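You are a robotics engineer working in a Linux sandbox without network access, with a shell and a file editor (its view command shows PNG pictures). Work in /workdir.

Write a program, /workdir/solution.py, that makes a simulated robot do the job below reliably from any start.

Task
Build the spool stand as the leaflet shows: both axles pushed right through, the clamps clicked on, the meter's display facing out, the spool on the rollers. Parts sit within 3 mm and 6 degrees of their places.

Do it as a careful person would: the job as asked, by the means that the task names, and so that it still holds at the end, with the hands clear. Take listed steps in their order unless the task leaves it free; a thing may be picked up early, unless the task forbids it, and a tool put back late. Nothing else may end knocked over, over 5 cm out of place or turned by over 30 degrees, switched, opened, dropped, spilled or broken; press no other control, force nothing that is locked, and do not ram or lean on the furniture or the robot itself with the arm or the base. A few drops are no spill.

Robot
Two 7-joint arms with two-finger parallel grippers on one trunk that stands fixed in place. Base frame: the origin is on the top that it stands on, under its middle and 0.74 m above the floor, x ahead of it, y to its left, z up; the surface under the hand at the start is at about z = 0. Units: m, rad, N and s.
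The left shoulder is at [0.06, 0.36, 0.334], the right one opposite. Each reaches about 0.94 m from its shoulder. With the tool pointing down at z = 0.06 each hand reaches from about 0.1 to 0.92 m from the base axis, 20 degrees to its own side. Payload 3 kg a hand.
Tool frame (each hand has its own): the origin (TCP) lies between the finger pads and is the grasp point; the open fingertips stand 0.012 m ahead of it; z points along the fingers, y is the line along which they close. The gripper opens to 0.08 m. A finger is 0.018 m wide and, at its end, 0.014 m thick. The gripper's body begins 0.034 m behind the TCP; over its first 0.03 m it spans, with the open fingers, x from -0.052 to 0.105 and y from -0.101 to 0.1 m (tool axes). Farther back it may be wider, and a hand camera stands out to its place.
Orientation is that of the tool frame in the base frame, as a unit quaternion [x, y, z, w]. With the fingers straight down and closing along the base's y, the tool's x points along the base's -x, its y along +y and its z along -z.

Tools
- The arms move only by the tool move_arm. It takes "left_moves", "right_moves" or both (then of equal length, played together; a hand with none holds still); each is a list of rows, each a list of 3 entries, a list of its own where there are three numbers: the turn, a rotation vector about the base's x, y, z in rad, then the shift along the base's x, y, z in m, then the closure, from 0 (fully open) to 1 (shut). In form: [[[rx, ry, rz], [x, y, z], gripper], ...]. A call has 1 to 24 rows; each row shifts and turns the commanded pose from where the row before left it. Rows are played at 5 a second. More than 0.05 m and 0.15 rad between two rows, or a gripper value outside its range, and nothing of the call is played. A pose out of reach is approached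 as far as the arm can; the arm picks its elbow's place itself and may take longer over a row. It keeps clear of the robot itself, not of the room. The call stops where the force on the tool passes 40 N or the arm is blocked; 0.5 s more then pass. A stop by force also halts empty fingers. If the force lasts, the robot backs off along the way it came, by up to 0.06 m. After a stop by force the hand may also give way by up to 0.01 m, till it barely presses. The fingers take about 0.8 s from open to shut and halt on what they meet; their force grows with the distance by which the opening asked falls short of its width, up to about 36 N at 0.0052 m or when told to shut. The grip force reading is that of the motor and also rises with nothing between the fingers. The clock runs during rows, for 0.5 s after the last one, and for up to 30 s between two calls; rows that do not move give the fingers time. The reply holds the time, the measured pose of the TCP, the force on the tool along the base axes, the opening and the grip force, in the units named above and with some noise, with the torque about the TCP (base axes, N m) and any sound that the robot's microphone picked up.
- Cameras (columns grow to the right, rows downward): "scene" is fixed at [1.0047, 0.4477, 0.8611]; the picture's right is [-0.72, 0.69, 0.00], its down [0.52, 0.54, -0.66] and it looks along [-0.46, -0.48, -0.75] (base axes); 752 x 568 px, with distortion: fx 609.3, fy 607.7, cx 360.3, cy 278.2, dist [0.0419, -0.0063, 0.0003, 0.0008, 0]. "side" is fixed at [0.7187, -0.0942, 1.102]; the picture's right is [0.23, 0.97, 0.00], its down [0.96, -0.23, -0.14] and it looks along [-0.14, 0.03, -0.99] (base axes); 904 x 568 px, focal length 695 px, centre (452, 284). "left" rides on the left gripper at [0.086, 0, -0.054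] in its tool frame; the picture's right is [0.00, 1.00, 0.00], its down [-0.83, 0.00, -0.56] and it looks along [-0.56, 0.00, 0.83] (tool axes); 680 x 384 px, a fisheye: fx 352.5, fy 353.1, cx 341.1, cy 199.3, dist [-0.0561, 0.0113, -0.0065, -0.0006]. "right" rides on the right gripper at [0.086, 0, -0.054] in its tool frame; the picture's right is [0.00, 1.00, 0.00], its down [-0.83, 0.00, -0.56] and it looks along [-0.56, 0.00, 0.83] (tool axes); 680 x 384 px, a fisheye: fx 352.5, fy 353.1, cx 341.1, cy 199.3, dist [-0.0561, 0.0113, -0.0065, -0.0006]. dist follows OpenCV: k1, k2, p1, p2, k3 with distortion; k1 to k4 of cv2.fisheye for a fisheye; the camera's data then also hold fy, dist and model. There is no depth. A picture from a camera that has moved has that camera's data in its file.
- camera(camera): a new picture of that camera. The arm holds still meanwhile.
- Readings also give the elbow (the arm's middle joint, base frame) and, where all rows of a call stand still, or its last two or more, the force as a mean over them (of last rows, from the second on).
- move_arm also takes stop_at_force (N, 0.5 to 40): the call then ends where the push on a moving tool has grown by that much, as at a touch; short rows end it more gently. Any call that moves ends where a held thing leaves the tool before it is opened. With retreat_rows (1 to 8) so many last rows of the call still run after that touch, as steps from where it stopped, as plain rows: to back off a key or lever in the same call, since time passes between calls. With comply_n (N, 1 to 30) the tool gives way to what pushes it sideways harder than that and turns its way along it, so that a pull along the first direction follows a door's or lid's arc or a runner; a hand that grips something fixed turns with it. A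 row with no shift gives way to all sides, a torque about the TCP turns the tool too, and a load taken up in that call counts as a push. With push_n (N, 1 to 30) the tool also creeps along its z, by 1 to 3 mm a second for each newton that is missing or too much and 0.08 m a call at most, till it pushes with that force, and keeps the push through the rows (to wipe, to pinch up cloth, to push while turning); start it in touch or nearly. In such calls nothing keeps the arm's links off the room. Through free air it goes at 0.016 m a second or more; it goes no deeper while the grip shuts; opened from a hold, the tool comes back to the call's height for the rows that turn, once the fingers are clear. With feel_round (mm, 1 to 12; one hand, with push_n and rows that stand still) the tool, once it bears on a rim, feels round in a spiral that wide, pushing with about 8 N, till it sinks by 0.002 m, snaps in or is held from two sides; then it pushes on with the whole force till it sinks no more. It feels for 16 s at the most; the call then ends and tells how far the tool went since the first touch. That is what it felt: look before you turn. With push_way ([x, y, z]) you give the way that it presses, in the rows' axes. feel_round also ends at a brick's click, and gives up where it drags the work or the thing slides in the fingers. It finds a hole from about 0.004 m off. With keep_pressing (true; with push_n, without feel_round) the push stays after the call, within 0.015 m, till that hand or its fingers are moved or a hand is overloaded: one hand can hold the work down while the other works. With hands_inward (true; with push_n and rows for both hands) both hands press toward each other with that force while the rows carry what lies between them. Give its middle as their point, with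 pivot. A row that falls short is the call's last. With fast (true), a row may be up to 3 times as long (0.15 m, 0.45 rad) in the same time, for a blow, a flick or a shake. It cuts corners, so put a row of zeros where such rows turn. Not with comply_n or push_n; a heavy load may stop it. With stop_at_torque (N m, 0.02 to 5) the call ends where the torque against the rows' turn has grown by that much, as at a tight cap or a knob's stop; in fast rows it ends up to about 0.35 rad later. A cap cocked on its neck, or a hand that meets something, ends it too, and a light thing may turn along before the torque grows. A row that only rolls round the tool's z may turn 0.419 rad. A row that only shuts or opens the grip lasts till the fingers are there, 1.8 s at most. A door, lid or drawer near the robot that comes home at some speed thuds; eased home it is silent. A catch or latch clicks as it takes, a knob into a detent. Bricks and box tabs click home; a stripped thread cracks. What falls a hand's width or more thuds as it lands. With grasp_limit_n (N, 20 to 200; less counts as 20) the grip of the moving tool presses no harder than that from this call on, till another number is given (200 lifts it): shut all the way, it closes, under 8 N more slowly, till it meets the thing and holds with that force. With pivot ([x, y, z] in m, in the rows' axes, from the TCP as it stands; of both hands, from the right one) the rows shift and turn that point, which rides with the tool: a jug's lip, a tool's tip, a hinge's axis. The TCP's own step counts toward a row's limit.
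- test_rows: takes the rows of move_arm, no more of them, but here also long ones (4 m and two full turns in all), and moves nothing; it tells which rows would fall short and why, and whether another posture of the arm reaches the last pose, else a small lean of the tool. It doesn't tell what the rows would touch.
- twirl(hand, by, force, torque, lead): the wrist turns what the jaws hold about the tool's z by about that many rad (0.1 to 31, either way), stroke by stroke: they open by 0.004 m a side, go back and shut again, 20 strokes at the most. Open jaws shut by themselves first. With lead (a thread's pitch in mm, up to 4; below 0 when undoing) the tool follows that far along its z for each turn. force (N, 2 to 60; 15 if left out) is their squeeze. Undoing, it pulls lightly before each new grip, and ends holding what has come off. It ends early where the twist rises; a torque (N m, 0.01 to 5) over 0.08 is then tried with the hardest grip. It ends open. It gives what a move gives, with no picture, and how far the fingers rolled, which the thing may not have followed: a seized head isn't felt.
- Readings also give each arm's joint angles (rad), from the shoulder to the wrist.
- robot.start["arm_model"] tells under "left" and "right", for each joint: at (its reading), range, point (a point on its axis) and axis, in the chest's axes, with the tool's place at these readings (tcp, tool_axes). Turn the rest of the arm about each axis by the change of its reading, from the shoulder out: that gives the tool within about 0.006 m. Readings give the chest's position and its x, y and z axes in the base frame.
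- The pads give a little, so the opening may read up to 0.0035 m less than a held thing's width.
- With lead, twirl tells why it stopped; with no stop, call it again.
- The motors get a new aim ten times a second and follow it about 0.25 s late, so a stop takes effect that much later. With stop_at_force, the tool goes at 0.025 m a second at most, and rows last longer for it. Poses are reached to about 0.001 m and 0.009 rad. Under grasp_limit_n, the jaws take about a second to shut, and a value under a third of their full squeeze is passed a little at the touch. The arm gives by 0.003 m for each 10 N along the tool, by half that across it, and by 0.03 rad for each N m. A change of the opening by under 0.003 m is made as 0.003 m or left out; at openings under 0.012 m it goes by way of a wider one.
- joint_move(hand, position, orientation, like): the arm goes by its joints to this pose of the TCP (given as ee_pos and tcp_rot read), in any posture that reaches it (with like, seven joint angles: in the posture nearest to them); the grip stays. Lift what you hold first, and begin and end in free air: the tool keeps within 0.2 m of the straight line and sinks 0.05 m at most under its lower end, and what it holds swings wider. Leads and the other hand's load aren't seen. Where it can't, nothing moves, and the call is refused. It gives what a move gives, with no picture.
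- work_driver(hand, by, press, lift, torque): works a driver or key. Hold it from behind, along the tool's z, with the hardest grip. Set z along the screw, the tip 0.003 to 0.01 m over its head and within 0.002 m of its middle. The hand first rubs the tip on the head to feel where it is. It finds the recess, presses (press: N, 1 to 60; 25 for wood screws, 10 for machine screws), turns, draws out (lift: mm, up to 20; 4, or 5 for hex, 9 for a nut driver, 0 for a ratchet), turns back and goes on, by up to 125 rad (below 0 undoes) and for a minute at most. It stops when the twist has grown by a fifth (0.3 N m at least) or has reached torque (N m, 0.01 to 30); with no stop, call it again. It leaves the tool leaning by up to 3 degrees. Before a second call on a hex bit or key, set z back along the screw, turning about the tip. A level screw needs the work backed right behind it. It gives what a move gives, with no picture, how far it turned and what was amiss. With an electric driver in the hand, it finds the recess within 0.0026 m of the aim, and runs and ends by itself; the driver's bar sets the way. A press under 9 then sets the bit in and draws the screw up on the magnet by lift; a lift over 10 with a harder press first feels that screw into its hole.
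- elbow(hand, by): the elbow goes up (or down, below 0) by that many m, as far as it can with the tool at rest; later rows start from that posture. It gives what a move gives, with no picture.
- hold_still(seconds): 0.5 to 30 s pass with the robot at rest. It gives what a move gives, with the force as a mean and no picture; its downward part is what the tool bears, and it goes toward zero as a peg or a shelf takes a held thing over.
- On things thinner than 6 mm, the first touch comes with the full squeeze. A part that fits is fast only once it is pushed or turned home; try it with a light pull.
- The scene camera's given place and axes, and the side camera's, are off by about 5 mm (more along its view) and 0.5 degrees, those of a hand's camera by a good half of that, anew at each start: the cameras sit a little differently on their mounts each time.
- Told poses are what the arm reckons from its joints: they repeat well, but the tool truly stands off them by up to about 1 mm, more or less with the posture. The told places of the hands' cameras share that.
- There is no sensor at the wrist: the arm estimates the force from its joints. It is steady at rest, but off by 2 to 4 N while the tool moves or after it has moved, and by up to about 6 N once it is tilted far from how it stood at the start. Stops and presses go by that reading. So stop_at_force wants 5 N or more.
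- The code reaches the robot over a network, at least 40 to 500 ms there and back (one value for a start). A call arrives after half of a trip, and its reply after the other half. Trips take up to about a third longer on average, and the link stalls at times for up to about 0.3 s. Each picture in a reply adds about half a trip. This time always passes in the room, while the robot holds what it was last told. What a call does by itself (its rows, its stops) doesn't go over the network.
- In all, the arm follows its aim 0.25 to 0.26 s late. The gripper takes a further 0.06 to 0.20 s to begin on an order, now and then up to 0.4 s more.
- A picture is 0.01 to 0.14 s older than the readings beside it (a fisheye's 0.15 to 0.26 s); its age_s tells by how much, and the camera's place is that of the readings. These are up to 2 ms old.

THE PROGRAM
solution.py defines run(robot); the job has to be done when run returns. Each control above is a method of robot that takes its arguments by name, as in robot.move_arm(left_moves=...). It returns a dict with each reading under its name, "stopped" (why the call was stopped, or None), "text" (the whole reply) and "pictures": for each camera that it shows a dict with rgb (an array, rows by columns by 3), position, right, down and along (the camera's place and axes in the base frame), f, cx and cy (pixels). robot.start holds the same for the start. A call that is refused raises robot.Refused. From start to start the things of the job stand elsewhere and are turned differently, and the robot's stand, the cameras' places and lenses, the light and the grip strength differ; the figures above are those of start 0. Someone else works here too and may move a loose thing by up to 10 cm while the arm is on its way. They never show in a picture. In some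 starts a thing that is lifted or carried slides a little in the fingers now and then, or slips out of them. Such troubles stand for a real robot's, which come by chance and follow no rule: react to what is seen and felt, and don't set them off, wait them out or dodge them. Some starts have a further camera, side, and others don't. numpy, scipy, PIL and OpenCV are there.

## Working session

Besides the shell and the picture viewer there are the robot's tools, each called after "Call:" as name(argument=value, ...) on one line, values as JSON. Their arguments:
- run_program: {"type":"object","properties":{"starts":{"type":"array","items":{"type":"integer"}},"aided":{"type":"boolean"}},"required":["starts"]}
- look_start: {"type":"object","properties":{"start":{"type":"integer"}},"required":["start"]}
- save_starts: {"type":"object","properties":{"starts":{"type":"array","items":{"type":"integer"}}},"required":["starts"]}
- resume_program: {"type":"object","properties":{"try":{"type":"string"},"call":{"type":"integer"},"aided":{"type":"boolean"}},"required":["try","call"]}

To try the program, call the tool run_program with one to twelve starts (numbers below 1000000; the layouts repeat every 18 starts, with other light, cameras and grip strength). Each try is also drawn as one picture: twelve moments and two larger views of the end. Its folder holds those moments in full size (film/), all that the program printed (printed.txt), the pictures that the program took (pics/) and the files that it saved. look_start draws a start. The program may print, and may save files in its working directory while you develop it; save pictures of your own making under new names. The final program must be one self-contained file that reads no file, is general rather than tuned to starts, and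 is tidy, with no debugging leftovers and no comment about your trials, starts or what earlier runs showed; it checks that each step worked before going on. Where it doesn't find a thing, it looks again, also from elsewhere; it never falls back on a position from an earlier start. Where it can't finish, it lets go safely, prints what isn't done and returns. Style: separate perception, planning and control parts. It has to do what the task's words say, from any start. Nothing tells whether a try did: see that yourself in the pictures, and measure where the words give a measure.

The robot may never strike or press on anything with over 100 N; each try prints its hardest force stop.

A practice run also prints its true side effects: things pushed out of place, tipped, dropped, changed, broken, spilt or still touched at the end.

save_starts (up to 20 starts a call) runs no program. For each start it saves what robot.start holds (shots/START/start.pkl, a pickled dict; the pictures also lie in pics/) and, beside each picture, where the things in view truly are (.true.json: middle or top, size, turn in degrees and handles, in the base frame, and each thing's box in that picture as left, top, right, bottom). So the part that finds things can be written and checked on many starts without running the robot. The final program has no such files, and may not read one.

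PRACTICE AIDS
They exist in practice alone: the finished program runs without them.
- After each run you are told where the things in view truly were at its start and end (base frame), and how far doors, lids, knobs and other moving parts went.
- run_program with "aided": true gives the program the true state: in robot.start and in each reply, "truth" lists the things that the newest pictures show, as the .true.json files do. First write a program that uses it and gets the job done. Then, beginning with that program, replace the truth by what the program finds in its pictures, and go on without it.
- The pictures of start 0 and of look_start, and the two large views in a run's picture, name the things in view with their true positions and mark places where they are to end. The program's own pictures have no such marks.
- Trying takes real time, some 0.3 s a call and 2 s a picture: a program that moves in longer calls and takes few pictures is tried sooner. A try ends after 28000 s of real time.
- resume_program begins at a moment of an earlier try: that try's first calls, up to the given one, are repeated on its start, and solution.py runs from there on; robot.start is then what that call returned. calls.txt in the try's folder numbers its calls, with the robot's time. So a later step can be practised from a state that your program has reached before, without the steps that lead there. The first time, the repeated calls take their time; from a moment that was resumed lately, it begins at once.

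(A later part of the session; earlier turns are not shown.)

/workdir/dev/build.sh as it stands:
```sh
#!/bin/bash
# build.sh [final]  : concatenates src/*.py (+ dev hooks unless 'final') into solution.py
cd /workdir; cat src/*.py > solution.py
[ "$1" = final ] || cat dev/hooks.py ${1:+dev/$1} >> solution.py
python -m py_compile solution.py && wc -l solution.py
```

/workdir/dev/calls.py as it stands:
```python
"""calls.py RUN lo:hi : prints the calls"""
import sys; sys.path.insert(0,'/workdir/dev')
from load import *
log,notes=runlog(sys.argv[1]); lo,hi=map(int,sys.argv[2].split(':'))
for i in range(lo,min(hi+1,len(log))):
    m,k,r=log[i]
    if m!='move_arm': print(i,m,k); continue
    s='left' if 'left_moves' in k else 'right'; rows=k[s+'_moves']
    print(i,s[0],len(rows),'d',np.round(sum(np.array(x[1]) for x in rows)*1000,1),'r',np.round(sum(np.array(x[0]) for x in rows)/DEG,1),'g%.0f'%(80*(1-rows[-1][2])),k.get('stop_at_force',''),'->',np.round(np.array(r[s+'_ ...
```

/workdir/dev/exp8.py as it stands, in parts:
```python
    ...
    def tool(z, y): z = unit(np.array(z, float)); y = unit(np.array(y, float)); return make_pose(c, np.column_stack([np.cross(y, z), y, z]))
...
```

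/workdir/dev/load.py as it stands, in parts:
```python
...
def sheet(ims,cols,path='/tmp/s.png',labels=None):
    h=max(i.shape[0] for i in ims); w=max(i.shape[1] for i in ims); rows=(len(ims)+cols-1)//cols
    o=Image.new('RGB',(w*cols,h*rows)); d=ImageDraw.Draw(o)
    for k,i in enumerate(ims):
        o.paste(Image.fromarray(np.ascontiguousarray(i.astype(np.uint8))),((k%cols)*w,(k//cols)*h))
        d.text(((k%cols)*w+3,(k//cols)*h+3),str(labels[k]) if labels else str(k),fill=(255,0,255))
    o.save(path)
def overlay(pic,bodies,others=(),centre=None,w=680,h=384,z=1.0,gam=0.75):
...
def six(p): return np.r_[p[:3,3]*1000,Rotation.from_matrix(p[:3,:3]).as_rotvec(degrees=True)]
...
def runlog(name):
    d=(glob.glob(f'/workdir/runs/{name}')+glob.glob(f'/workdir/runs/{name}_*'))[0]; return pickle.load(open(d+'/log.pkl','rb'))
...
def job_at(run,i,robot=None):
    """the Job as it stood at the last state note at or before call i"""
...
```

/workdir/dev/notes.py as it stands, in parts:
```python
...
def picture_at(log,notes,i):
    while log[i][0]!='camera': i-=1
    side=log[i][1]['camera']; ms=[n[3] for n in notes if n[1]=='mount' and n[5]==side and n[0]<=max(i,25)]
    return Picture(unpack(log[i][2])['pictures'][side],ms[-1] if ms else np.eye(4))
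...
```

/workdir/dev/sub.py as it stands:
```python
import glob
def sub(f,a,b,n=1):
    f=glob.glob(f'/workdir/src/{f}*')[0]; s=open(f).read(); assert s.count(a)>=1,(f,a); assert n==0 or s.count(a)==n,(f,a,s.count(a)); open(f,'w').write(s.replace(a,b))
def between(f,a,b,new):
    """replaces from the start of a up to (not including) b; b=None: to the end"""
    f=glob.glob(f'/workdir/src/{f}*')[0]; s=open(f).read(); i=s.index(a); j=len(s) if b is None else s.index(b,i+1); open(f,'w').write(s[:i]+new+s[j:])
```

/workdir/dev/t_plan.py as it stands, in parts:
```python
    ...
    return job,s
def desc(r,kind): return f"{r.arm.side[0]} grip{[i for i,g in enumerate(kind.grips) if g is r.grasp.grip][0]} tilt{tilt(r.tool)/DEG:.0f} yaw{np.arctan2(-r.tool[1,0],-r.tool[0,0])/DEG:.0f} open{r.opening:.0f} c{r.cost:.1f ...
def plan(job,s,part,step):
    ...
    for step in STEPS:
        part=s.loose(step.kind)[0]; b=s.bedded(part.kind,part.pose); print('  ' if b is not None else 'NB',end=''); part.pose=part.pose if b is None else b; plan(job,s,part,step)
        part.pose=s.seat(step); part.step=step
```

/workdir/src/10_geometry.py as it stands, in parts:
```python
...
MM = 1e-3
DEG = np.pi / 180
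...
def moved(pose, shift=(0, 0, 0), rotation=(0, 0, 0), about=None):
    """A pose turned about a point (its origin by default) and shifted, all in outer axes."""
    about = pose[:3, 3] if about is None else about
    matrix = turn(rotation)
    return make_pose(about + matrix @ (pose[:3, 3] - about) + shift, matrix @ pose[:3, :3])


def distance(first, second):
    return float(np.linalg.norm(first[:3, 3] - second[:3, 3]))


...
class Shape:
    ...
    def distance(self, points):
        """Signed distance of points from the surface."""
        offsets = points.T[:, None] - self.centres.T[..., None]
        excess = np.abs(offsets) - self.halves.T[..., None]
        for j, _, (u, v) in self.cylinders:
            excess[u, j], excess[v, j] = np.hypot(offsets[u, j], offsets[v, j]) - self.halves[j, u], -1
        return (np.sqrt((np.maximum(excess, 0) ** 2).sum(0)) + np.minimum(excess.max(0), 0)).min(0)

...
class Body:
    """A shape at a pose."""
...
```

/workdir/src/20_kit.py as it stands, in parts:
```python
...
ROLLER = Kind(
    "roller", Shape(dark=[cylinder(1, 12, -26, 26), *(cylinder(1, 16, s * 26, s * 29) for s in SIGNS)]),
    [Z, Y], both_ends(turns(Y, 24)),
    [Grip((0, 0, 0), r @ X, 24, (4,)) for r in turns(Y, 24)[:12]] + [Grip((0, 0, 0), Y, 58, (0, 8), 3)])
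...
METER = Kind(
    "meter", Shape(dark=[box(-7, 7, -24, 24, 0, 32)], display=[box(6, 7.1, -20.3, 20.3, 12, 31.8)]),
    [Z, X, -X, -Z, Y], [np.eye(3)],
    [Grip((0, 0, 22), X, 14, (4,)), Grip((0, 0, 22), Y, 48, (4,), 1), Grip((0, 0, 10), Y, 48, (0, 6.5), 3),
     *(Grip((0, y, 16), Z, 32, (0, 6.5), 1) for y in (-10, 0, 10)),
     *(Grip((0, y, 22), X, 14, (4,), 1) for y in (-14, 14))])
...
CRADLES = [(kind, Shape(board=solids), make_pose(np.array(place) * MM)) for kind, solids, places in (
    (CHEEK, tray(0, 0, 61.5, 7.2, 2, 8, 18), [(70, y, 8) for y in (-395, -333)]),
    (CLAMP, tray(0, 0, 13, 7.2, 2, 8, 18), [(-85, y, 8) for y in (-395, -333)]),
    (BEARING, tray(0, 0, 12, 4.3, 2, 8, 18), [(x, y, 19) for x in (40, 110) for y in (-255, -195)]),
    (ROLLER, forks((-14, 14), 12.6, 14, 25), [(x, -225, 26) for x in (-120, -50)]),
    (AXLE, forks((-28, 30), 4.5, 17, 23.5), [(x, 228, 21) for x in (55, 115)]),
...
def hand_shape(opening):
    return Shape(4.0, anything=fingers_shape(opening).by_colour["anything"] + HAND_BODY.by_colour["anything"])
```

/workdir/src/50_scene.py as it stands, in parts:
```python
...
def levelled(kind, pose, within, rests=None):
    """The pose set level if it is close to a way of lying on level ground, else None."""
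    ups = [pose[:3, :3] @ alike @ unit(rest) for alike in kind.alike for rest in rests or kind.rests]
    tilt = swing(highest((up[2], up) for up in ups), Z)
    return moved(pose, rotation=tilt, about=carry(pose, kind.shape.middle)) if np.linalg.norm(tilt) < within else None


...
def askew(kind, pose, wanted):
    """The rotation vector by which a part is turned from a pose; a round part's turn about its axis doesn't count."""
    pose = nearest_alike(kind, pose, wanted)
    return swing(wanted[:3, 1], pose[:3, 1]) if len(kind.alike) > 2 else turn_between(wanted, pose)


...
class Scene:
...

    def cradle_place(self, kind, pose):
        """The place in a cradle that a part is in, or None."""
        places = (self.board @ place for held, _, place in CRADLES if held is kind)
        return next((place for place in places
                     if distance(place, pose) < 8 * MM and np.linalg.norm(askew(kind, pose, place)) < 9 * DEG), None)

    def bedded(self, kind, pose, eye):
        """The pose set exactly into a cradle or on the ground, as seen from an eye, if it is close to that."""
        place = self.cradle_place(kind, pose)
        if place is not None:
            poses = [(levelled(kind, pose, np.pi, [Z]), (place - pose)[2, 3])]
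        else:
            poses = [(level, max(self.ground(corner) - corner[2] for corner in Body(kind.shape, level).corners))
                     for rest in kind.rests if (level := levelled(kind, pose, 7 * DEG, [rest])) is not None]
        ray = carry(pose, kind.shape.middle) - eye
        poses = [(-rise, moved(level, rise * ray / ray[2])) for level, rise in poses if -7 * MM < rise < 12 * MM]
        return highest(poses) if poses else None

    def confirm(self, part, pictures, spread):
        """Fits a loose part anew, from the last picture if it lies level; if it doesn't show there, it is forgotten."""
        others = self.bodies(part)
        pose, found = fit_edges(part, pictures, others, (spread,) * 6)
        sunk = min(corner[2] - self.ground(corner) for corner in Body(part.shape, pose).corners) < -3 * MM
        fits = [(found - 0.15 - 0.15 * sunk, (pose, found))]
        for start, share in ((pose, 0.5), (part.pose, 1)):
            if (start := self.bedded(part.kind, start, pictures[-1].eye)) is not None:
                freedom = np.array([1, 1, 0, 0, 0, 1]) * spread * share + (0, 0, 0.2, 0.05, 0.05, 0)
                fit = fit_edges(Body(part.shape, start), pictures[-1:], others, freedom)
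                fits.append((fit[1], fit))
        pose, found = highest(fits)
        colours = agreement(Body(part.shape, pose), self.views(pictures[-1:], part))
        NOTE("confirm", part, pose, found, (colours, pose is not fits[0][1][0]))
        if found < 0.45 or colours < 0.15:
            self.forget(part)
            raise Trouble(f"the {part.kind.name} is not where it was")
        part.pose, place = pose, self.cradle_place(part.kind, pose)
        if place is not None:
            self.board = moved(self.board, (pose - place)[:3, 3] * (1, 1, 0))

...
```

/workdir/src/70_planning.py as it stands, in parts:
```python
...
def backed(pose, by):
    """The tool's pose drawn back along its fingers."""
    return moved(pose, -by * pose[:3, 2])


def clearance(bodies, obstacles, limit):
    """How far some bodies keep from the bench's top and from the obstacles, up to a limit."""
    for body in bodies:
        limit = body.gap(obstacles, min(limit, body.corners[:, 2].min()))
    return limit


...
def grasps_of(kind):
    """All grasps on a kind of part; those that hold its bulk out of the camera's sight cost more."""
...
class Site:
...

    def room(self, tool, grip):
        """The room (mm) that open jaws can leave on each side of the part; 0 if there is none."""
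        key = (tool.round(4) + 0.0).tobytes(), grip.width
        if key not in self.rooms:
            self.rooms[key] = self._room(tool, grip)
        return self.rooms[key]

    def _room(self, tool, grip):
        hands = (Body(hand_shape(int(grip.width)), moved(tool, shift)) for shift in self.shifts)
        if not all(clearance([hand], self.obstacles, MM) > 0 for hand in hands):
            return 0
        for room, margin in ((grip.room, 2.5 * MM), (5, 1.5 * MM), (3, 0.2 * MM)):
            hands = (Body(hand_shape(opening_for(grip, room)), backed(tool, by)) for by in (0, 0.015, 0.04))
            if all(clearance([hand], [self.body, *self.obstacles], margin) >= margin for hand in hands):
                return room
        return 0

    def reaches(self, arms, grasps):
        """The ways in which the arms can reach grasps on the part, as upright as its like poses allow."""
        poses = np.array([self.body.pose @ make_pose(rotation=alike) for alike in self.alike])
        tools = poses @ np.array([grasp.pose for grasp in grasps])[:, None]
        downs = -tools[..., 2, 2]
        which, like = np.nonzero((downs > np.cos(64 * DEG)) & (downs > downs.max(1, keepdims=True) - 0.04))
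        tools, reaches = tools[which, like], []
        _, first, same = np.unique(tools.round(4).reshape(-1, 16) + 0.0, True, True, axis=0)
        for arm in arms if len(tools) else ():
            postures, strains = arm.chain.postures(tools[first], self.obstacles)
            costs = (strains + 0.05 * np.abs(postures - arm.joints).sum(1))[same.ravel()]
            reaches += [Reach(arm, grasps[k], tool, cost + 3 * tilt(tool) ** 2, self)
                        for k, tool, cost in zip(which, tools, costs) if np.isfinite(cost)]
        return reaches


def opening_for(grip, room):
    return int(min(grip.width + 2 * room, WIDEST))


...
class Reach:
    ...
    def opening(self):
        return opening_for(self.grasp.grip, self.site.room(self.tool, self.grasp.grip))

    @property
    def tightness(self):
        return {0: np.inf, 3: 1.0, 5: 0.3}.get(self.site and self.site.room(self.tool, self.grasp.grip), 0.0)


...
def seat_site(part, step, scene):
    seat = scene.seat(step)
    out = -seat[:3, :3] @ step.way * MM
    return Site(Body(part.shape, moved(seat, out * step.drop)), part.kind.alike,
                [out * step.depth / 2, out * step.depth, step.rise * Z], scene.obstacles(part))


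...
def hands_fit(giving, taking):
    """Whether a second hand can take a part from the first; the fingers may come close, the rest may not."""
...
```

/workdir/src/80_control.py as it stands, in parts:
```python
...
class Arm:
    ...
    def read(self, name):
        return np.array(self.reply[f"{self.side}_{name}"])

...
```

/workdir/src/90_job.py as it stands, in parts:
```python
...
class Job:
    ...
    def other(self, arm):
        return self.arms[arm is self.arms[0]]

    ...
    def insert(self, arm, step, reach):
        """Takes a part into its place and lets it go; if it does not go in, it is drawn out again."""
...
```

```bash
cd /workdir; export OMP_NUM_THREADS=1; python - <<'E'
import sys; sys.path.insert(0,'dev')
from sub import *
between('70','    def room(self, tool, grip):','    def reaches(self','''    def room(self, tool, grip):
        """The room (mm) that open jaws can leave on each side of the part, and a cost for how tight it all is."""
        key = (tool.round(4) + 0.0).tobytes(), grip.width
        if key not in self.rooms:
            self.rooms[key] = self._room(tool, grip)
        return self.rooms[key]

    def _room(self, tool, grip):
        def keep(hands, obstacles, margin):
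            return all(clearance([hand], obstacles, margin * MM) >= margin * MM for hand in hands)

        closed = [Body(hand_shape(int(grip.width)), moved(tool, shift)) for shift in self.shifts]
        if keep(closed, self.obstacles, -1):
            for room, margin, cost in ((grip.room, 2.5, 0), (5, 1.5, 0.3), (3, 0.2, 1.5), (3, -1, 5)):
                opened = (Body(hand_shape(opening_for(grip, room)), backed(tool, by)) for by in (0, 0.015, 0.04))
                if keep(opened, [self.body, *self.obstacles], margin):
                    return room, cost + sum(1.5 * (not keep(closed, self.obstacles, gap)) for gap in (0.5, 2))
        return 0, np.inf

''')
sub('70','self.site.room(self.tool, self.grasp.grip))\n','self.site.room(self.tool, self.grasp.grip)[0])\n')
sub('70','''        return {0: np.inf, 3: 1.0, 5: 0.3}.get(self.site and self.site.room(self.tool, self.grasp.grip), 0.0)''',
'''        return self.site.room(self.tool, self.grasp.grip)[1] if self.site else 0.0''')
s=open('dev/t_plan.py').read()
s=s.replace("b=s.bedded(part.kind,part.pose)","b=s.bedded(part.kind,part.pose,part.middle+Z)").replace("c{r.cost:.1f}\"","c{r.cost:.1f} t{r.tightness:.1f}\"")
open('dev/t_plan.py','w').write(s)
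E
python dev/t_plan.py 0 2>&1 | cut -c1-220; python dev/t_plan.py 3 1 10 6 9 2>&1 | grep -E "==|axle|meter|FAIL|HAND|NB|NONE|t[1-9]\." | cut -c1-220
```

```text
== 0
  cartridge 132 144 0.2 0.1 l grip0 tilt0 yaw-0 open54 c0.6 t0.0 -> l grip0 tilt0 yaw-0 open54 c1.8 t0.0
  cheek 80 212 0.3 0.1 r grip1 tilt0 yaw-0 open30 c0.9 t0.0 -> r grip1 tilt0 yaw-0 open30 c1.4 t0.0
  cheek 102 214 0.2 0.1 r grip1 tilt0 yaw0 open30 c0.4 t0.0 -> r grip1 tilt0 yaw-0 open30 c1.4 t0.0
  bearing 104 4608 0.3 0.1 r grip0 tilt0 yaw-1 open25 c0.8 t0.0 -> r grip0 tilt0 yaw-0 open25 c1.0 t0.0
  bearing 148 4536 0.3 0.1 r grip0 tilt0 yaw-3 open25 c0.5 t0.0 -> r grip0 tilt0 yaw-0 open25 c1.0 t0.0
  bearing 107 3072 0.2 0.1 r grip0 tilt0 yaw-0 open25 c0.7 t0.0 -> r grip0 tilt0 yaw-0 open25 c1.0 t0.0
  bearing 132 4416 0.3 0.1 r grip0 tilt0 yaw0 open25 c0.5 t0.0 -> r grip0 tilt0 yaw-0 open25 c1.0 t0.0
  roller 83 4032 0.3 1.0 r grip1 tilt15 yaw90 open34 c2.4 t0.3 -> r grip1 tilt15 yaw90 open42 c1.9 t1.5
  roller 126 4032 0.2 0.5 r grip0 tilt15 yaw-91 open42 c1.4 t0.0 -> r grip0 tilt21 yaw94 open42 c2.5 t0.0
  axle 236 3648 0.5 0.5 l grip0 tilt0 yaw89 open36 c1.3 t0.0 -> l grip0 tilt15 yaw90 open36 c3.4 t0.0
  axle 166 3456 0.5 2.3 r grip0 tilt15 yaw89 open36 c4.8 t0.0 -> r grip0 tilt15 yaw90 open28 c2.9 t1.8
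  clamp 55 156 0.1 0.1 r grip0 tilt0 yaw-0 open30 c1.2 t0.0 -> r grip0 tilt0 yaw-0 open30 c1.1 t0.0
  clamp 34 162 0.1 0.1 r grip0 tilt0 yaw-0 open30 c1.2 t0.0 -> r grip0 tilt0 yaw-0 open30 c1.1 t0.0
  guide 308 434 0.4 0.1 l grip0 tilt0 yaw-89 open30 c0.4 t0.0 -> l grip0 tilt0 yaw-90 open30 c0.7 t0.0
  meter 80 40 0.2 0.2 l grip1 tilt15 yaw34 open66 c0.7 t0.0 -> l grip1 tilt15 yaw-0 open66 c2.3 t0.0
  spool 23 576 0.1 0.1 l grip0 tilt15 yaw-0 open70 c0.6 t0.0 -> l grip0 tilt0 yaw-0 open70 c0.1 t0.0
== 3
NBbearing 144 4416 0.3 0.1 r grip0 tilt9 yaw2 open25 c0.6 t0.0 -> r grip0 tilt0 yaw-0 open25 c1.0 t0.0
  roller 83 4032 0.3 1.1 r grip0 tilt15 yaw-90 open30 c2.2 t1.5 -> r grip0 tilt21 yaw86 open42 c2.6 t0.0
  axle 172 3648 0.6 2.3 r grip0 tilt15 yaw89 open36 c4.8 t0.0 -> r grip0 tilt15 yaw90 open28 c2.9 t1.8
  axle 244 3456 0.5 0.8 l grip0 tilt0 yaw91 open36 c1.4 t0.0 -> l grip0 tilt0 yaw90 open36 c3.9 t0.0
  meter 104 40 0.3 1.6 HAND l grip3 tilt0 yaw44 open42 c0.9 t0.3 -> r grip1 tilt30 yaw180 open66 c2.7 t0.0 at [ 0.49 -0.14  0.15] tilts 76 76
== 1
NBbearing 140 3072 0.3 0.1 r grip0 tilt9 yaw3 open25 c0.6 t0.0 -> r grip0 tilt0 yaw-0 open25 c1.0 t0.0
NBbearing 92 4416 0.3 0.1 r grip0 tilt10 yaw2 open25 c0.9 t0.0 -> r grip0 tilt0 yaw-0 open25 c1.0 t0.0
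  roller 83 4032 0.2 1.0 r grip1 tilt15 yaw90 open34 c2.3 t0.3 -> r grip1 tilt15 yaw90 open42 c1.8 t1.5
  axle 174 3648 0.4 2.3 r grip0 tilt15 yaw89 open36 c4.8 t0.0 -> r grip0 tilt15 yaw90 open28 c2.9 t1.8
  axle 244 3456 0.5 0.8 l grip0 tilt0 yaw89 open36 c1.3 t0.0 -> l grip0 tilt0 yaw90 open36 c3.9 t0.0
NBmeter 85 40 0.2 1.5 HAND l grip0 tilt8 yaw67 open32 c0.9 t0.0 -> r grip1 tilt30 yaw-0 open66 c2.4 t0.0 at [ 0.5  -0.14  0.21] tilts 94 94
== 10
  roller 117 4032 0.2 1.1 r grip1 tilt15 yaw90 open34 c1.9 t0.3 -> r grip1 tilt15 yaw90 open42 c1.8 t1.5
  axle 170 3648 0.4 2.3 r grip0 tilt15 yaw89 open36 c4.9 t0.0 -> r grip0 tilt15 yaw90 open28 c2.9 t1.8
  axle 244 3456 0.4 0.8 l grip0 tilt0 yaw89 open36 c1.4 t0.0 -> l grip0 tilt0 yaw90 open36 c3.9 t0.0
  meter 103 40 0.3 1.5 FAIL
== 6
  axle 176 3648 0.5 2.4 r grip0 tilt15 yaw90 open36 c4.8 t0.0 -> r grip0 tilt15 yaw90 open28 c2.9 t1.8
  axle 244 3456 0.5 0.8 l grip0 tilt0 yaw91 open36 c1.3 t0.0 -> l grip0 tilt0 yaw90 open36 c3.9 t0.0
  meter 73 40 0.2 0.2 l grip1 tilt0 yaw32 open66 c0.8 t0.0 -> l grip1 tilt0 yaw180 open66 c3.1 t0.0
== 9
NBbearing 134 4512 0.3 2.5 HAND r grip1 tilt7 yaw94 open40 c0.7 t0.0 -> l grip0 tilt0 yaw-0 open25 c0.9 t0.0 at [ 0.5  -0.15  0.21] tilts 90 90
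NBbearing 94 4416 0.3 1.7 FAIL
  roller 116 4032 0.2 1.1 r grip11 tilt15 yaw85 open30 c1.7 t5.0 -> r grip11 tilt15 yaw90 open42 c1.8 t1.5
  axle 180 3648 0.4 2.3 r grip0 tilt15 yaw91 open36 c4.5 t0.0 -> r grip0 tilt15 yaw90 open28 c2.9 t1.8
  axle 228 3456 0.5 0.6 l grip0 tilt0 yaw91 open36 c1.3 t0.0 -> l grip0 tilt0 yaw90 open36 c3.9 t0.0
  meter 83 40 0.2 1.7 HAND l grip0 tilt0 yaw-112 open24 c0.9 t0.3 -> r grip1 tilt30 yaw-0 open66 c2.4 t0.0 at [ 0.5  -0.14  0.21] tilts 79 79
```

```bash
cd /workdir; export OMP_NUM_THREADS=1; python - <<'E'
import sys; sys.path.insert(0,'dev')
from sub import *
sub('50','''    def cradle_place(self, kind, pose):
        """The place in a cradle that a part is in, or None."""
        places = (self.board @ place for held, _, place in CRADLES if held is kind)
        return next((place for place in places
                     if distance(place, pose) < 8 * MM and np.linalg.norm(askew(kind, pose, place)) < 9 * DEG), None)
''','''    def cradle_place(self, kind, pose, within):
        """The place in a cradle that a part is within so many mm and twice as many degrees of, or None."""
        for place in (self.board @ place for held, _, place in CRADLES if held is kind):
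            if distance(place, pose) < within * MM and np.linalg.norm(askew(kind, pose, place)) < 2 * within * DEG:
                return place
        return None
''')
sub('50','place = self.cradle_place(kind, pose)\n','place = self.cradle_place(kind, pose, 9)\n')
sub('50','''            poses = [(levelled(kind, pose, np.pi, [Z]), (place - pose)[2, 3])]''','''            poses = [(moved(pose, rotation=-askew(kind, pose, place)), (place - pose)[2, 3])]''')
sub('50','self.cradle_place(part.kind, pose)\n','self.cradle_place(part.kind, pose, 4)\n')
sub('50','if -7 * MM < rise < 12 * MM]','if -9 * MM < rise < 12 * MM]')
E
dev/build.sh
```

```text
1982 solution.py
```

Call:
run_program(starts=[0,3], aided=true)

```text
start 0: the program ran to its end; ended at 823 s after 370 calls; force stops 0; side effects: none; picture: runs/024_start0/film.png
truly, at the start (base frame, m): side cheek middle [0.55, -0.405, 0.027], turned 90.0 degrees; side cheek middle [0.55, -0.343, 0.027], turned 90.0 degrees; red bearing middle [0.589, -0.265, 0.019], turned 0.0 degrees; red bearing middle [0.589, -0.205, 0.019], turned 0.0 degrees; red bearing middle [0.519, -0.265, 0.019], turned 0.0 degrees; red bearing middle [0.519, -0.205, 0.019], turned 0.0 degrees; flanged roller middle [0.429, -0.235, 0.026], turned 0.0 degrees; knobbed axle middle [0.594, 0.222, 0.021], turned 0.0 degrees; flanged roller middle [0.359, -0.235, 0.026], turned 0.0 degrees; knobbed axle middle [0.534, 0.222, 0.021], turned 0.0 degrees; desiccant cartridge middle [0.57, -0.135, 0.022], turned 90.0 degrees; humidity meter middle [0.553, 0.408, 0.024], turned 125.0 degrees; filament guide middle [0.42, -0.135, 0.048], turned 90.0 degrees; sample spool middle [0.41, 0.32, 0.08], turned -142.0 degrees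; bearing clamp middle [0.395, -0.405, 0.022], turned 90.0 degrees; bearing clamp middle [0.395, -0.343, 0.022], turned 90.0 degrees
truly, at the end (base frame, m): side cheek middle [0.5, -0.046, 0.037], turned 90.0 degrees; side cheek middle [0.5, 0.026, 0.037], turned 90.0 degrees; red bearing middle [0.54, -0.046, 0.052], turned 0.0 degrees; red bearing middle [0.54, 0.026, 0.052], turned 0.0 degrees; red bearing middle [0.46, -0.046, 0.052], turned 0.0 degrees; red bearing middle [0.46, 0.026, 0.052], turned 0.0 degrees; flanged roller middle [0.46, -0.01, 0.051], turned 0.0 degrees; knobbed axle middle [0.54, -0.006, 0.051], turned 0.0 degrees; flanged roller middle [0.54, -0.01, 0.051], turned -180.0 degrees; knobbed axle middle [0.46, -0.006, 0.051], turned 0.0 degrees; desiccant cartridge middle [0.5, -0.01, 0.032], turned 90.0 degrees; humidity meter middle [0.583, -0.01, 0.034], turned 90.0 degrees; filament guide middle [0.415, -0.01, 0.058], turned 90.0 degrees; sample spool middle [0.41, 0.32, 0.08], turned -125.0 degrees; bearing clamp middle [0.5, -0.046, 0.058], turned 90.0 degrees; bearing clamp middle [0.5, 0.026, 0.058], turned 90.0 degrees
roller: the roller did not go in
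roller: the roller did not go in
spool: there is no place to look from
spool: there is no place to look from
spool: there is no place to look from
spool: there is no place to look from
spool: there is no place to look from
spool: there is no place to look from
spool: there is no place to look from
spool: there is no place to look from
spool: there is no place to look from
spool: there is no place to look from
spool: there is no place to look from
spool: there is no place to look from
spool: there is no place to look from
spool: there is no place to look from
Stopped: the spool could not be put in. Not done: spool
calls 370 pics 89 cpu 79

start 3: the program ran to its end; ended at 820 s after 415 calls; force stops 0; side effects: stand meter is still touched; picture: runs/024_start3/film.png
truly, at the start (base frame, m): side cheek middle [0.55, -0.405, 0.027], turned 90.0 degrees; side cheek middle [0.55, -0.343, 0.027], turned 90.0 degrees; red bearing middle [0.589, -0.265, 0.019], turned 0.0 degrees; red bearing middle [0.589, -0.205, 0.019], turned 0.0 degrees; red bearing middle [0.519, -0.265, 0.019], turned 0.0 degrees; red bearing middle [0.519, -0.205, 0.019], turned 0.0 degrees; flanged roller middle [0.429, -0.235, 0.026], turned 0.0 degrees; knobbed axle middle [0.594, 0.222, 0.021], turned 0.0 degrees; flanged roller middle [0.359, -0.235, 0.026], turned 0.0 degrees; knobbed axle middle [0.534, 0.222, 0.021], turned 0.0 degrees; desiccant cartridge middle [0.57, -0.135, 0.022], turned 90.0 degrees; humidity meter middle [0.612, 0.458, 0.007], turned -136.0 degrees; filament guide middle [0.42, -0.135, 0.048], turned 90.0 degrees; sample spool middle [0.41, 0.32, 0.08], turned -134.0 degrees; bearing clamp middle [0.395, -0.405, 0.022], turned 90.0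 degrees; bearing clamp middle [0.395, -0.343, 0.022], turned 90.0 degrees
truly, at the end (base frame, m): side cheek middle [0.499, -0.046, 0.037], turned 90.0 degrees; side cheek middle [0.5, 0.026, 0.037], turned 90.0 degrees; red bearing middle [0.54, -0.046, 0.052], turned 0.0 degrees; red bearing middle [0.54, 0.026, 0.052], turned 0.0 degrees; red bearing middle [0.46, -0.046, 0.052], turned 0.0 degrees; red bearing middle [0.46, 0.026, 0.052], turned 180.0 degrees; flanged roller middle [0.46, -0.009, 0.051], turned 0.0 degrees; knobbed axle middle [0.54, -0.006, 0.051], turned -1.0 degrees; flanged roller middle [0.54, -0.01, 0.051], turned -1.0 degrees; knobbed axle middle [0.46, -0.006, 0.051], turned 0.0 degrees; desiccant cartridge middle [0.5, -0.01, 0.032], turned 90.0 degrees; humidity meter middle [0.492, -0.401, 0.32], turned 180.0 degrees; filament guide middle [0.415, -0.009, 0.058], turned 90.0 degrees; sample spool middle [0.41, 0.32, 0.08], turned -101.0 degrees; bearing clamp middle [0.499, -0.046, 0.058], turned 90.0 degrees; bearing clamp middle [0.5, 0.026, 0.058], turned 90.0 degrees
cheek: the cheek slipped out of the hand
roller: the roller did not go in
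roller: the roller did not go in
axle: the axle slipped out of the hand
meter: the meter slipped out of the hand
meter: there is no place to put it down
meter: there is no place to put it down
meter: there is no place to put it down
meter: there is no place to put it down
meter: there is no place to put it down
meter: there is no place to put it down
meter: there is no place to put it down
meter: there is no place to put it down
meter: there is no place to put it down
meter: there is no place to put it down
Stopped: the meter could not be put in. Not done: meter, spool
calls 415 pics 99 cpu 161
```

```bash
cd /workdir; export OMP_NUM_THREADS=1; for r in 024_start0 024_start3; do echo == $r; python dev/notes.py $r roller | grep -E "push|held|confirm|seated" | cut -c1-200; done;  python dev/notes.py 024_start3 360:420 meter trouble| grep -v -E " load | misfit " | cut -c1-200 | head -32
```

```text
== 024_start0
161 confirm roller  0.73 (0.94 True) err [ 0.6 -0.1 -0.1]
165 confirm roller  0.85 (0.82 True) err [ 0.2 -0.2 -0.4]
174 held roller  0 [462.2 -15.1  91.5   0.  -15.1  -0.5] err [-0.2 -0.1  0.3]
178 push roller  14.87 (stopped in row 10 (right hand): the force on the tool change [0.4 1.5 1.2] [  3.6  -3.1 -14.1   0.1   0.2  -0.1]) 
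181 held roller  0 [460.5 -10.9  94.    0.  -14.7  -0.1] err [-0.3  0.1 -0.5]
184 push roller  0.97 (None [-0.3  1.   2. ] [ 0.3 -1.6 -0.5 -0.  -0.3  0.2]) 
185 held roller  0 [461.5 -10.8  55.    0.3 -15.   -0.3] err [-0.2 -2.1  1.4]
194 confirm roller  0.71 (0.88 True) err [-0.2 -0.7 -0.1]
196 confirm roller  0.72 (0.93 True) err [-0.5 -0.4 -0.3]
204 held roller  0 [460.9 -11.3  92.9  -0.3 -15.   -0.5] err [ 0.8  0.5 -0.4]
210 push roller  0.42 (None [0.6 1.1 1.3] [-0.6  1.1 -0.9 -0.   0.1  0.3]) 
211 held roller  0 [459.1  -9.8  54.5  -0.  -15.   -0.5] err [-0.4 -0.3 -0.1]
214 seated roller  0.75 0.83 err [-0.4 -2.2  1.9]
217 confirm roller  0.74 (0.88 True) err [-1.5  0.1  0.1]
219 confirm roller  0.80 (0.92 True) err [-0.2  0.4 -0.3]
227 held roller  0 [539.2 -12.7  92.5   0.1  -0.1  -0. ] err [-0.4  0.1  0.2]
227 held roller  0 [537.6 -12.9  87.2  -0.   -0.1  -0.3] err [-0.4  0.2  0.1]
229 held roller  0 [539.9 -11.7  92.3  -0.3 -15.   -0.4] err [-0.4  0.2  0.1]
234 push roller  1.00 (None [0.4 0.8 0.9] [ 0.5 -0.1 -1.  -0.   0.2  0.3]) 
235 held roller  0 [540.  -11.   54.5  -0.3 -15.   -0.5] err [-0.1  0.4  0.5]
238 seated roller  0.76 0.79 err [-0.4 -0.5  0.2]
== 024_start3
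184 confirm roller  0.77 (0.95 True) err [-0.1 -0.6 -0.1]
188 confirm roller  0.85 (0.85 True) err [-0.3 -0.5 -0.5]
197 held roller  0 [461.8 -13.   93.1 -23.4  -0.2 178.4] err [-0.8  0.9 -0.2]
200 held roller  1 [461.6 -15.1  93.6   0.  -15.3   0.1] err [-0.1 -0.8 -0.8]
204 push roller  4.44 (stopped in row 16 (right hand): the force on the tool change [ 1.1 -0.7  1.2] [ 0.8  1.3 -4.2 -0.2 -0.1  0.2]) 
207 held roller  0 [460.3 -10.1  94.   -0.  -14.8   0.6] err [ 0.2 -1.  -0.1]
210 held roller  0 [459.8 -10.1  93.5 -23.4   0.6 178. ] err [-0.3  0.1 -0.1]
213 push roller  15.39 (stopped in row 11 (right hand): the force on the tool change [ 2.7 -0.3  0.4] [  4.   -5.  -14.    0.2   0.4  -0.2]) 
216 held roller  0 [459.7  -9.4  93.8 -23.4  -0.3 178.2] err [-0.4 -0.4 -0. ]
218 push roller  0.38 (None [3.1 2.2 3.6] [-0.3  0.4 -0.6 -0.1 -0.3  0.3]) 
219 held roller  0 [458.5  -8.9  53.7 -23.4  -0.5 177.8] err [-1.4 -1.2  1.8]
222 seated roller  0.77 0.90 err [-0.6 -0.1 -1.5]
225 confirm roller  0.72 (0.93 True) err [-0.1 -0.2 -0.1]
227 confirm roller  0.84 (0.91 True) err [-1.  -0.1 -0.5]
235 held roller  0 [538.9  -8.5  93.7   0.4  -0.3 179.4] err [-0.3  0.8  0.5]
238 push roller  0.27 (None [1.6 1.1 0.8] [-0.2  0.  -0.3 -0.3 -0.1  0.3]) 
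239 held roller  0 [539.   -9.6  53.2   0.5  -0.  179.5] err [-1.  -1.1  1.2]
242 seated roller  0.79 0.86 err [-0.3  0.7 -1.3]
378 confirm meter  0.97 (0.85 True) err [ 0.5 -0.9 -0. ]
378 display meter  0.02 (0.00 0.02 0.00 -0.01) err [ 0.5 -0.9 -0. ]
381 confirm meter  0.89 (0.94 True) err [-0.1 -0.3 -0.1]
387 trouble   0 the meter slipped out of the hand 
397 confirm meter  0.86 (0.92 True) err [-0.3 -0.6 -0. ]
397 display meter  0.01 (0.00 -0.03 0.00 0.01) err [-0.3 -0.6 -0. ]
401 confirm meter  0.82 (0.96 True) err [-1.1 -0.4 -0. ]
411 display meter  1.28 (1.28 0.00 -0.21 0.00) err [  3.7 -12.7  -0.8]
413 trouble   0 there is no place to put it down 
413 trouble   0 there is no place to put it down 
413 trouble   0 there is no place to put it down 
413 trouble   0 there is no place to put it down 
413 trouble   0 there is no place to put it down 
413 trouble   0 there is no place to put it down 
413 trouble   0 there is no place to put it down 
413 trouble   0 there is no place to put it down 
413 trouble   0 there is no place to put it down 
413 trouble   0 there is no place to put it down 
```

```bash
cd /workdir; export OMP_NUM_THREADS=1; python dev/notes.py 024_start0 170:212 stand cheek misfit| cut -c1-160 | grep -v "misfit cheek"; echo; python dev/notes.py 024_start3 195:220 stand cheek | cut -c1-160; python dev/notes.py 024_start0 -p 174,185;  python dev/calls.py 024_start0 175:179
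```

```text
174 stand base [500.2 -10.8   8.7   0.1  -0.2  -0.1] 0.78 0 
174 cheek cheek  0.86 [-0.5  0.   0.  -0.  -0.  -0.1] err [-0.5 -0.8  0.2]
174 cheek cheek  0.88 [ 0.   0.2  0.   0.  -0.   0.2] err [ 0.2 -0.6  0.2]
181 stand base [500.2 -10.8   8.7   0.1  -0.2  -0.1] 0.82 0 
181 cheek cheek  0.85 [-0.5 -0.  -0.  -0.  -0.  -0.1] err [-0.5 -0.8  0.2]
181 cheek cheek  0.88 [-0.   0.1 -0.   0.   0.   0.1] err [ 0.2 -0.7  0.2]
185 stand base [499.9 -10.5   8.2   0.3  -0.2  -0.2] 0.69 0 
185 cheek cheek  0.79 [-0.4 -0.2  0.1 -0.  -0.1 -0.1] err [-0.7 -0.8 -0.2]
185 cheek cheek  0.94 [ 0.4  0.5  0.  -0.  -0.   0.2] err [ 0.3 -0.1 -0.3]
185 misfit roller  0 (5.78 2.88 0.31) 
194 misfit roller  0 (-27.69 142.99 19.67) 
194 misfit roller  0 (-27.69 173.13 19.67) 
204 stand base [500.4 -10.7   8.7   0.1  -0.2  -0.1] 0.78 0 
204 cheek cheek  0.88 [-0.5 -0.1 -0.   0.  -0.  -0.1] err [-0.3 -0.8  0.2]
204 cheek cheek  0.88 [-0.1  0.2 -0.  -0.  -0.   0.1] err [ 0.3 -0.6  0.2]
211 stand base [500.1 -10.6   8.4   0.2  -0.3  -0.3] 0.70 0 
211 cheek cheek  0.80 [-0.3 -0.1  0.1 -0.  -0.   0.1] err [-0.6 -0.7  0.1]
211 cheek cheek  0.94 [ 0.3  0.7  0.  -0.  -0.   0.1] err [ 0.4 -0.  -0. ]
211 misfit roller  0 (3.02 1.39 0.09) 

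197 stand base [499.4 -10.4   8.1   0.1   0.    0.1] 0.83 0 
197 cheek cheek  0.88 [-0.4  0.3  0.   0.   0.  -0.1] err [-0.9 -0.1 -0.4]
197 cheek cheek  0.92 [ 0.2  0.2  0.  -0.   0.   0.1] err [-0.5 -0.3 -0.4]
200 stand base [500.2 -10.3   8.   -0.1  -0.1   0.3] 0.79 0 
200 cheek cheek  0.91 [-0.1 -0.1 -0.  -0.   0.  -0.2] err [ 0.3 -0.3 -0.5]
200 cheek cheek  0.80 [ 0.3 -0.1  0.  -0.   0.  -0. ] err [ 0.3 -0.3 -0.5]
207 stand base [499.7  -9.2   8.   -0.1  -0.1  -0.2] 0.77 0 
207 cheek cheek  0.89 [-0.  -0.1 -0.  -0.  -0.  -0.2] err [ 0.5 -0.2 -0.5]
207 cheek cheek  0.86 [ 0.3 -0.4  0.1 -0.   0.  -0. ] err [ 0.1 -0.5 -0.5]
210 stand base [499.2  -9.6   8.1   0.    0.   -0.3] 0.83 0 
210 cheek cheek  0.85 [-0.4  0.3  0.   0.   0.  -0.1] err [-0.4 -0.3 -0.4]
210 cheek cheek  0.89 [ 0.2 -0.  -0.   0.   0.   0.1] err [-0.4 -0.6 -0.4]
216 stand base [499.1  -9.7   7.9   0.   -0.   -0.4] 0.85 0 
216 cheek cheek  0.83 [-0.2  0.2  0.   0.   0.  -0.1] err [-0.4 -0.5 -0.6]
216 cheek cheek  0.86 [ 0.3  0.  -0.   0.   0.   0.1] err [-0.5 -0.7 -0.6]
219 stand base [498.8  -9.6   8.1   0.1   0.   -0.3] 0.79 0 
219 cheek cheek  0.80 [-0.2  0.2  0.1 -0.   0.   0. ] err [-0.6 -0.4 -0.3]
219 cheek cheek  0.89 [ 0.5  0.1  0.   0.  -0.   0.2] err [-0.5 -0.5 -0.4]
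175 r 3 d [ 0.4 -0.9 -8.6] r [0.4 0.  0.5] g0  -> [461.7 -14.   86.4] F [0.6, 0.4, 0.7] w23.0  
176 r 2 d [-1.8  4.2  0. ] r [0. 0. 0.] g0  -> [459.9  -9.4  86.4] F [1.5, -0.8, 0.4] w23.0  
177 r 2 d [-0.3  0.5 -0. ] r [0. 0. 0.] g0  -> [459.2  -8.9  86.4] F [1.5, -1.0, -0.3] w23.0  
178 r 16 d [  0.    0.  -28.4] r [0. 0. 0.] g0 8.0 -> [458.7  -8.7  72.9] F [0.4, 1.5, 1.2] w23.0 stopped in row 10 (right hand): the forc 
179 r 5 d [ 0.8 -0.1 24.7] r [ 0.2  0.1 -0.1] g0  -> [460.1  -9.   98.6] F [-0.3, 1.4, -0.7] w23.0  
```

View /tmp/s.png

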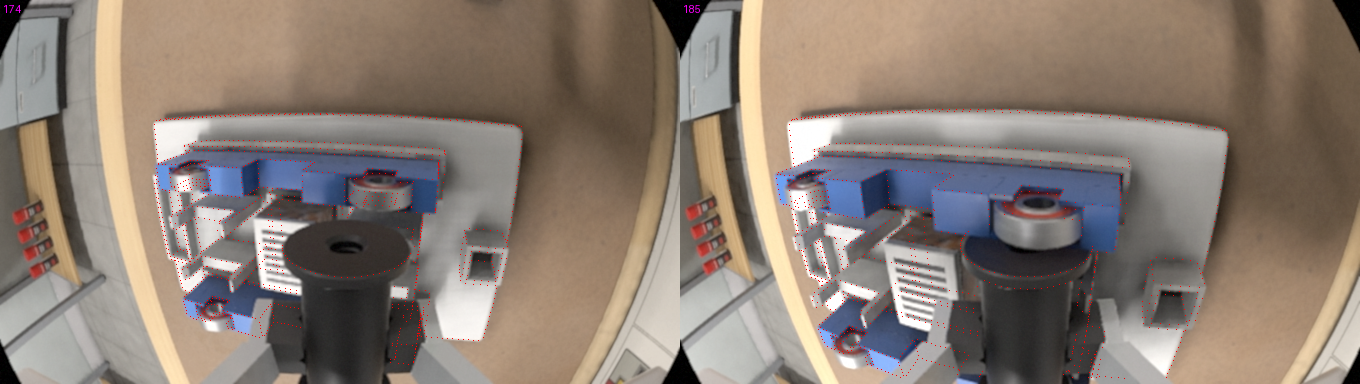

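```bash
cd /workdir; export OMP_NUM_THREADS=1; python - <<'E'
import sys; sys.path.insert(0,'dev')
from load import *
from notes import picture_at
log,notes=runlog('024_start0'); ims=[]
for i in (174,185):
    pic=picture_at(log,notes,i); n=[n for n in notes if n[0]==i and n[1]=='held'][0]
    for pose in (n[5],n[3]): ims.append(overlay(pic,[Body(ROLLER.shape,pose)],centre=(345,290),z=3,w=480,h=560,gam=.5))
sheet(ims,4)
from t_plan import desc
job,step=job_at('024_start3',413); s=job.scene; a=job.busy; print(a.side,a.load.kind.name,six(a.grasp.pose),a.grasp.pose[:3,:3],a.grasp.grip)
seats=seat_site(a.load,step,s).reaches([job.other(a)],grasps_of(METER))
for r in seats:
    if np.isfinite(r.tightness): print(desc(r,METER),r.grasp.pose[:3,2],hands_fit(a.grasp,r.grasp))
E
```

```text
right meter [ 2.01  8.24 16.88 68.21 69.4  70.98] [[-0.02 -0.02  1.  ]
 [ 1.   -0.01  0.02]
 [ 0.01  1.    0.02]] Grip(spot=(0, 10, 16), axis=array([0., 0., 1.]), width=32, backs=(0, 6.5), cost=1, room=9.0)
l grip1 tilt0 yaw180 open66 c3.1 t0.0 [ 0. -0. -1.] False
l grip1 tilt30 yaw180 open66 c2.8 t0.0 [-0.5  -0.   -0.87] False
l grip1 tilt15 yaw180 open66 c2.6 t0.0 [-0.26 -0.   -0.97] False
l grip1 tilt0 yaw-0 open66 c3.0 t0.0 [ 0.  0. -1.] False
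l grip1 tilt15 yaw-0 open66 c2.4 t0.0 [-0.26  0.   -0.97] False
l grip1 tilt30 yaw-0 open66 c2.5 t0.0 [-0.5   0.   -0.87] False
l grip1 tilt45 yaw-0 open66 c3.7 t0.0 [-0.71  0.   -0.71] False
l grip2 tilt15 yaw180 open66 c3.2 t3.0 [-0.26 -0.   -0.97] False
l grip2 tilt15 yaw-0 open66 c3.0 t3.0 [-0.26  0.   -0.97] False
```

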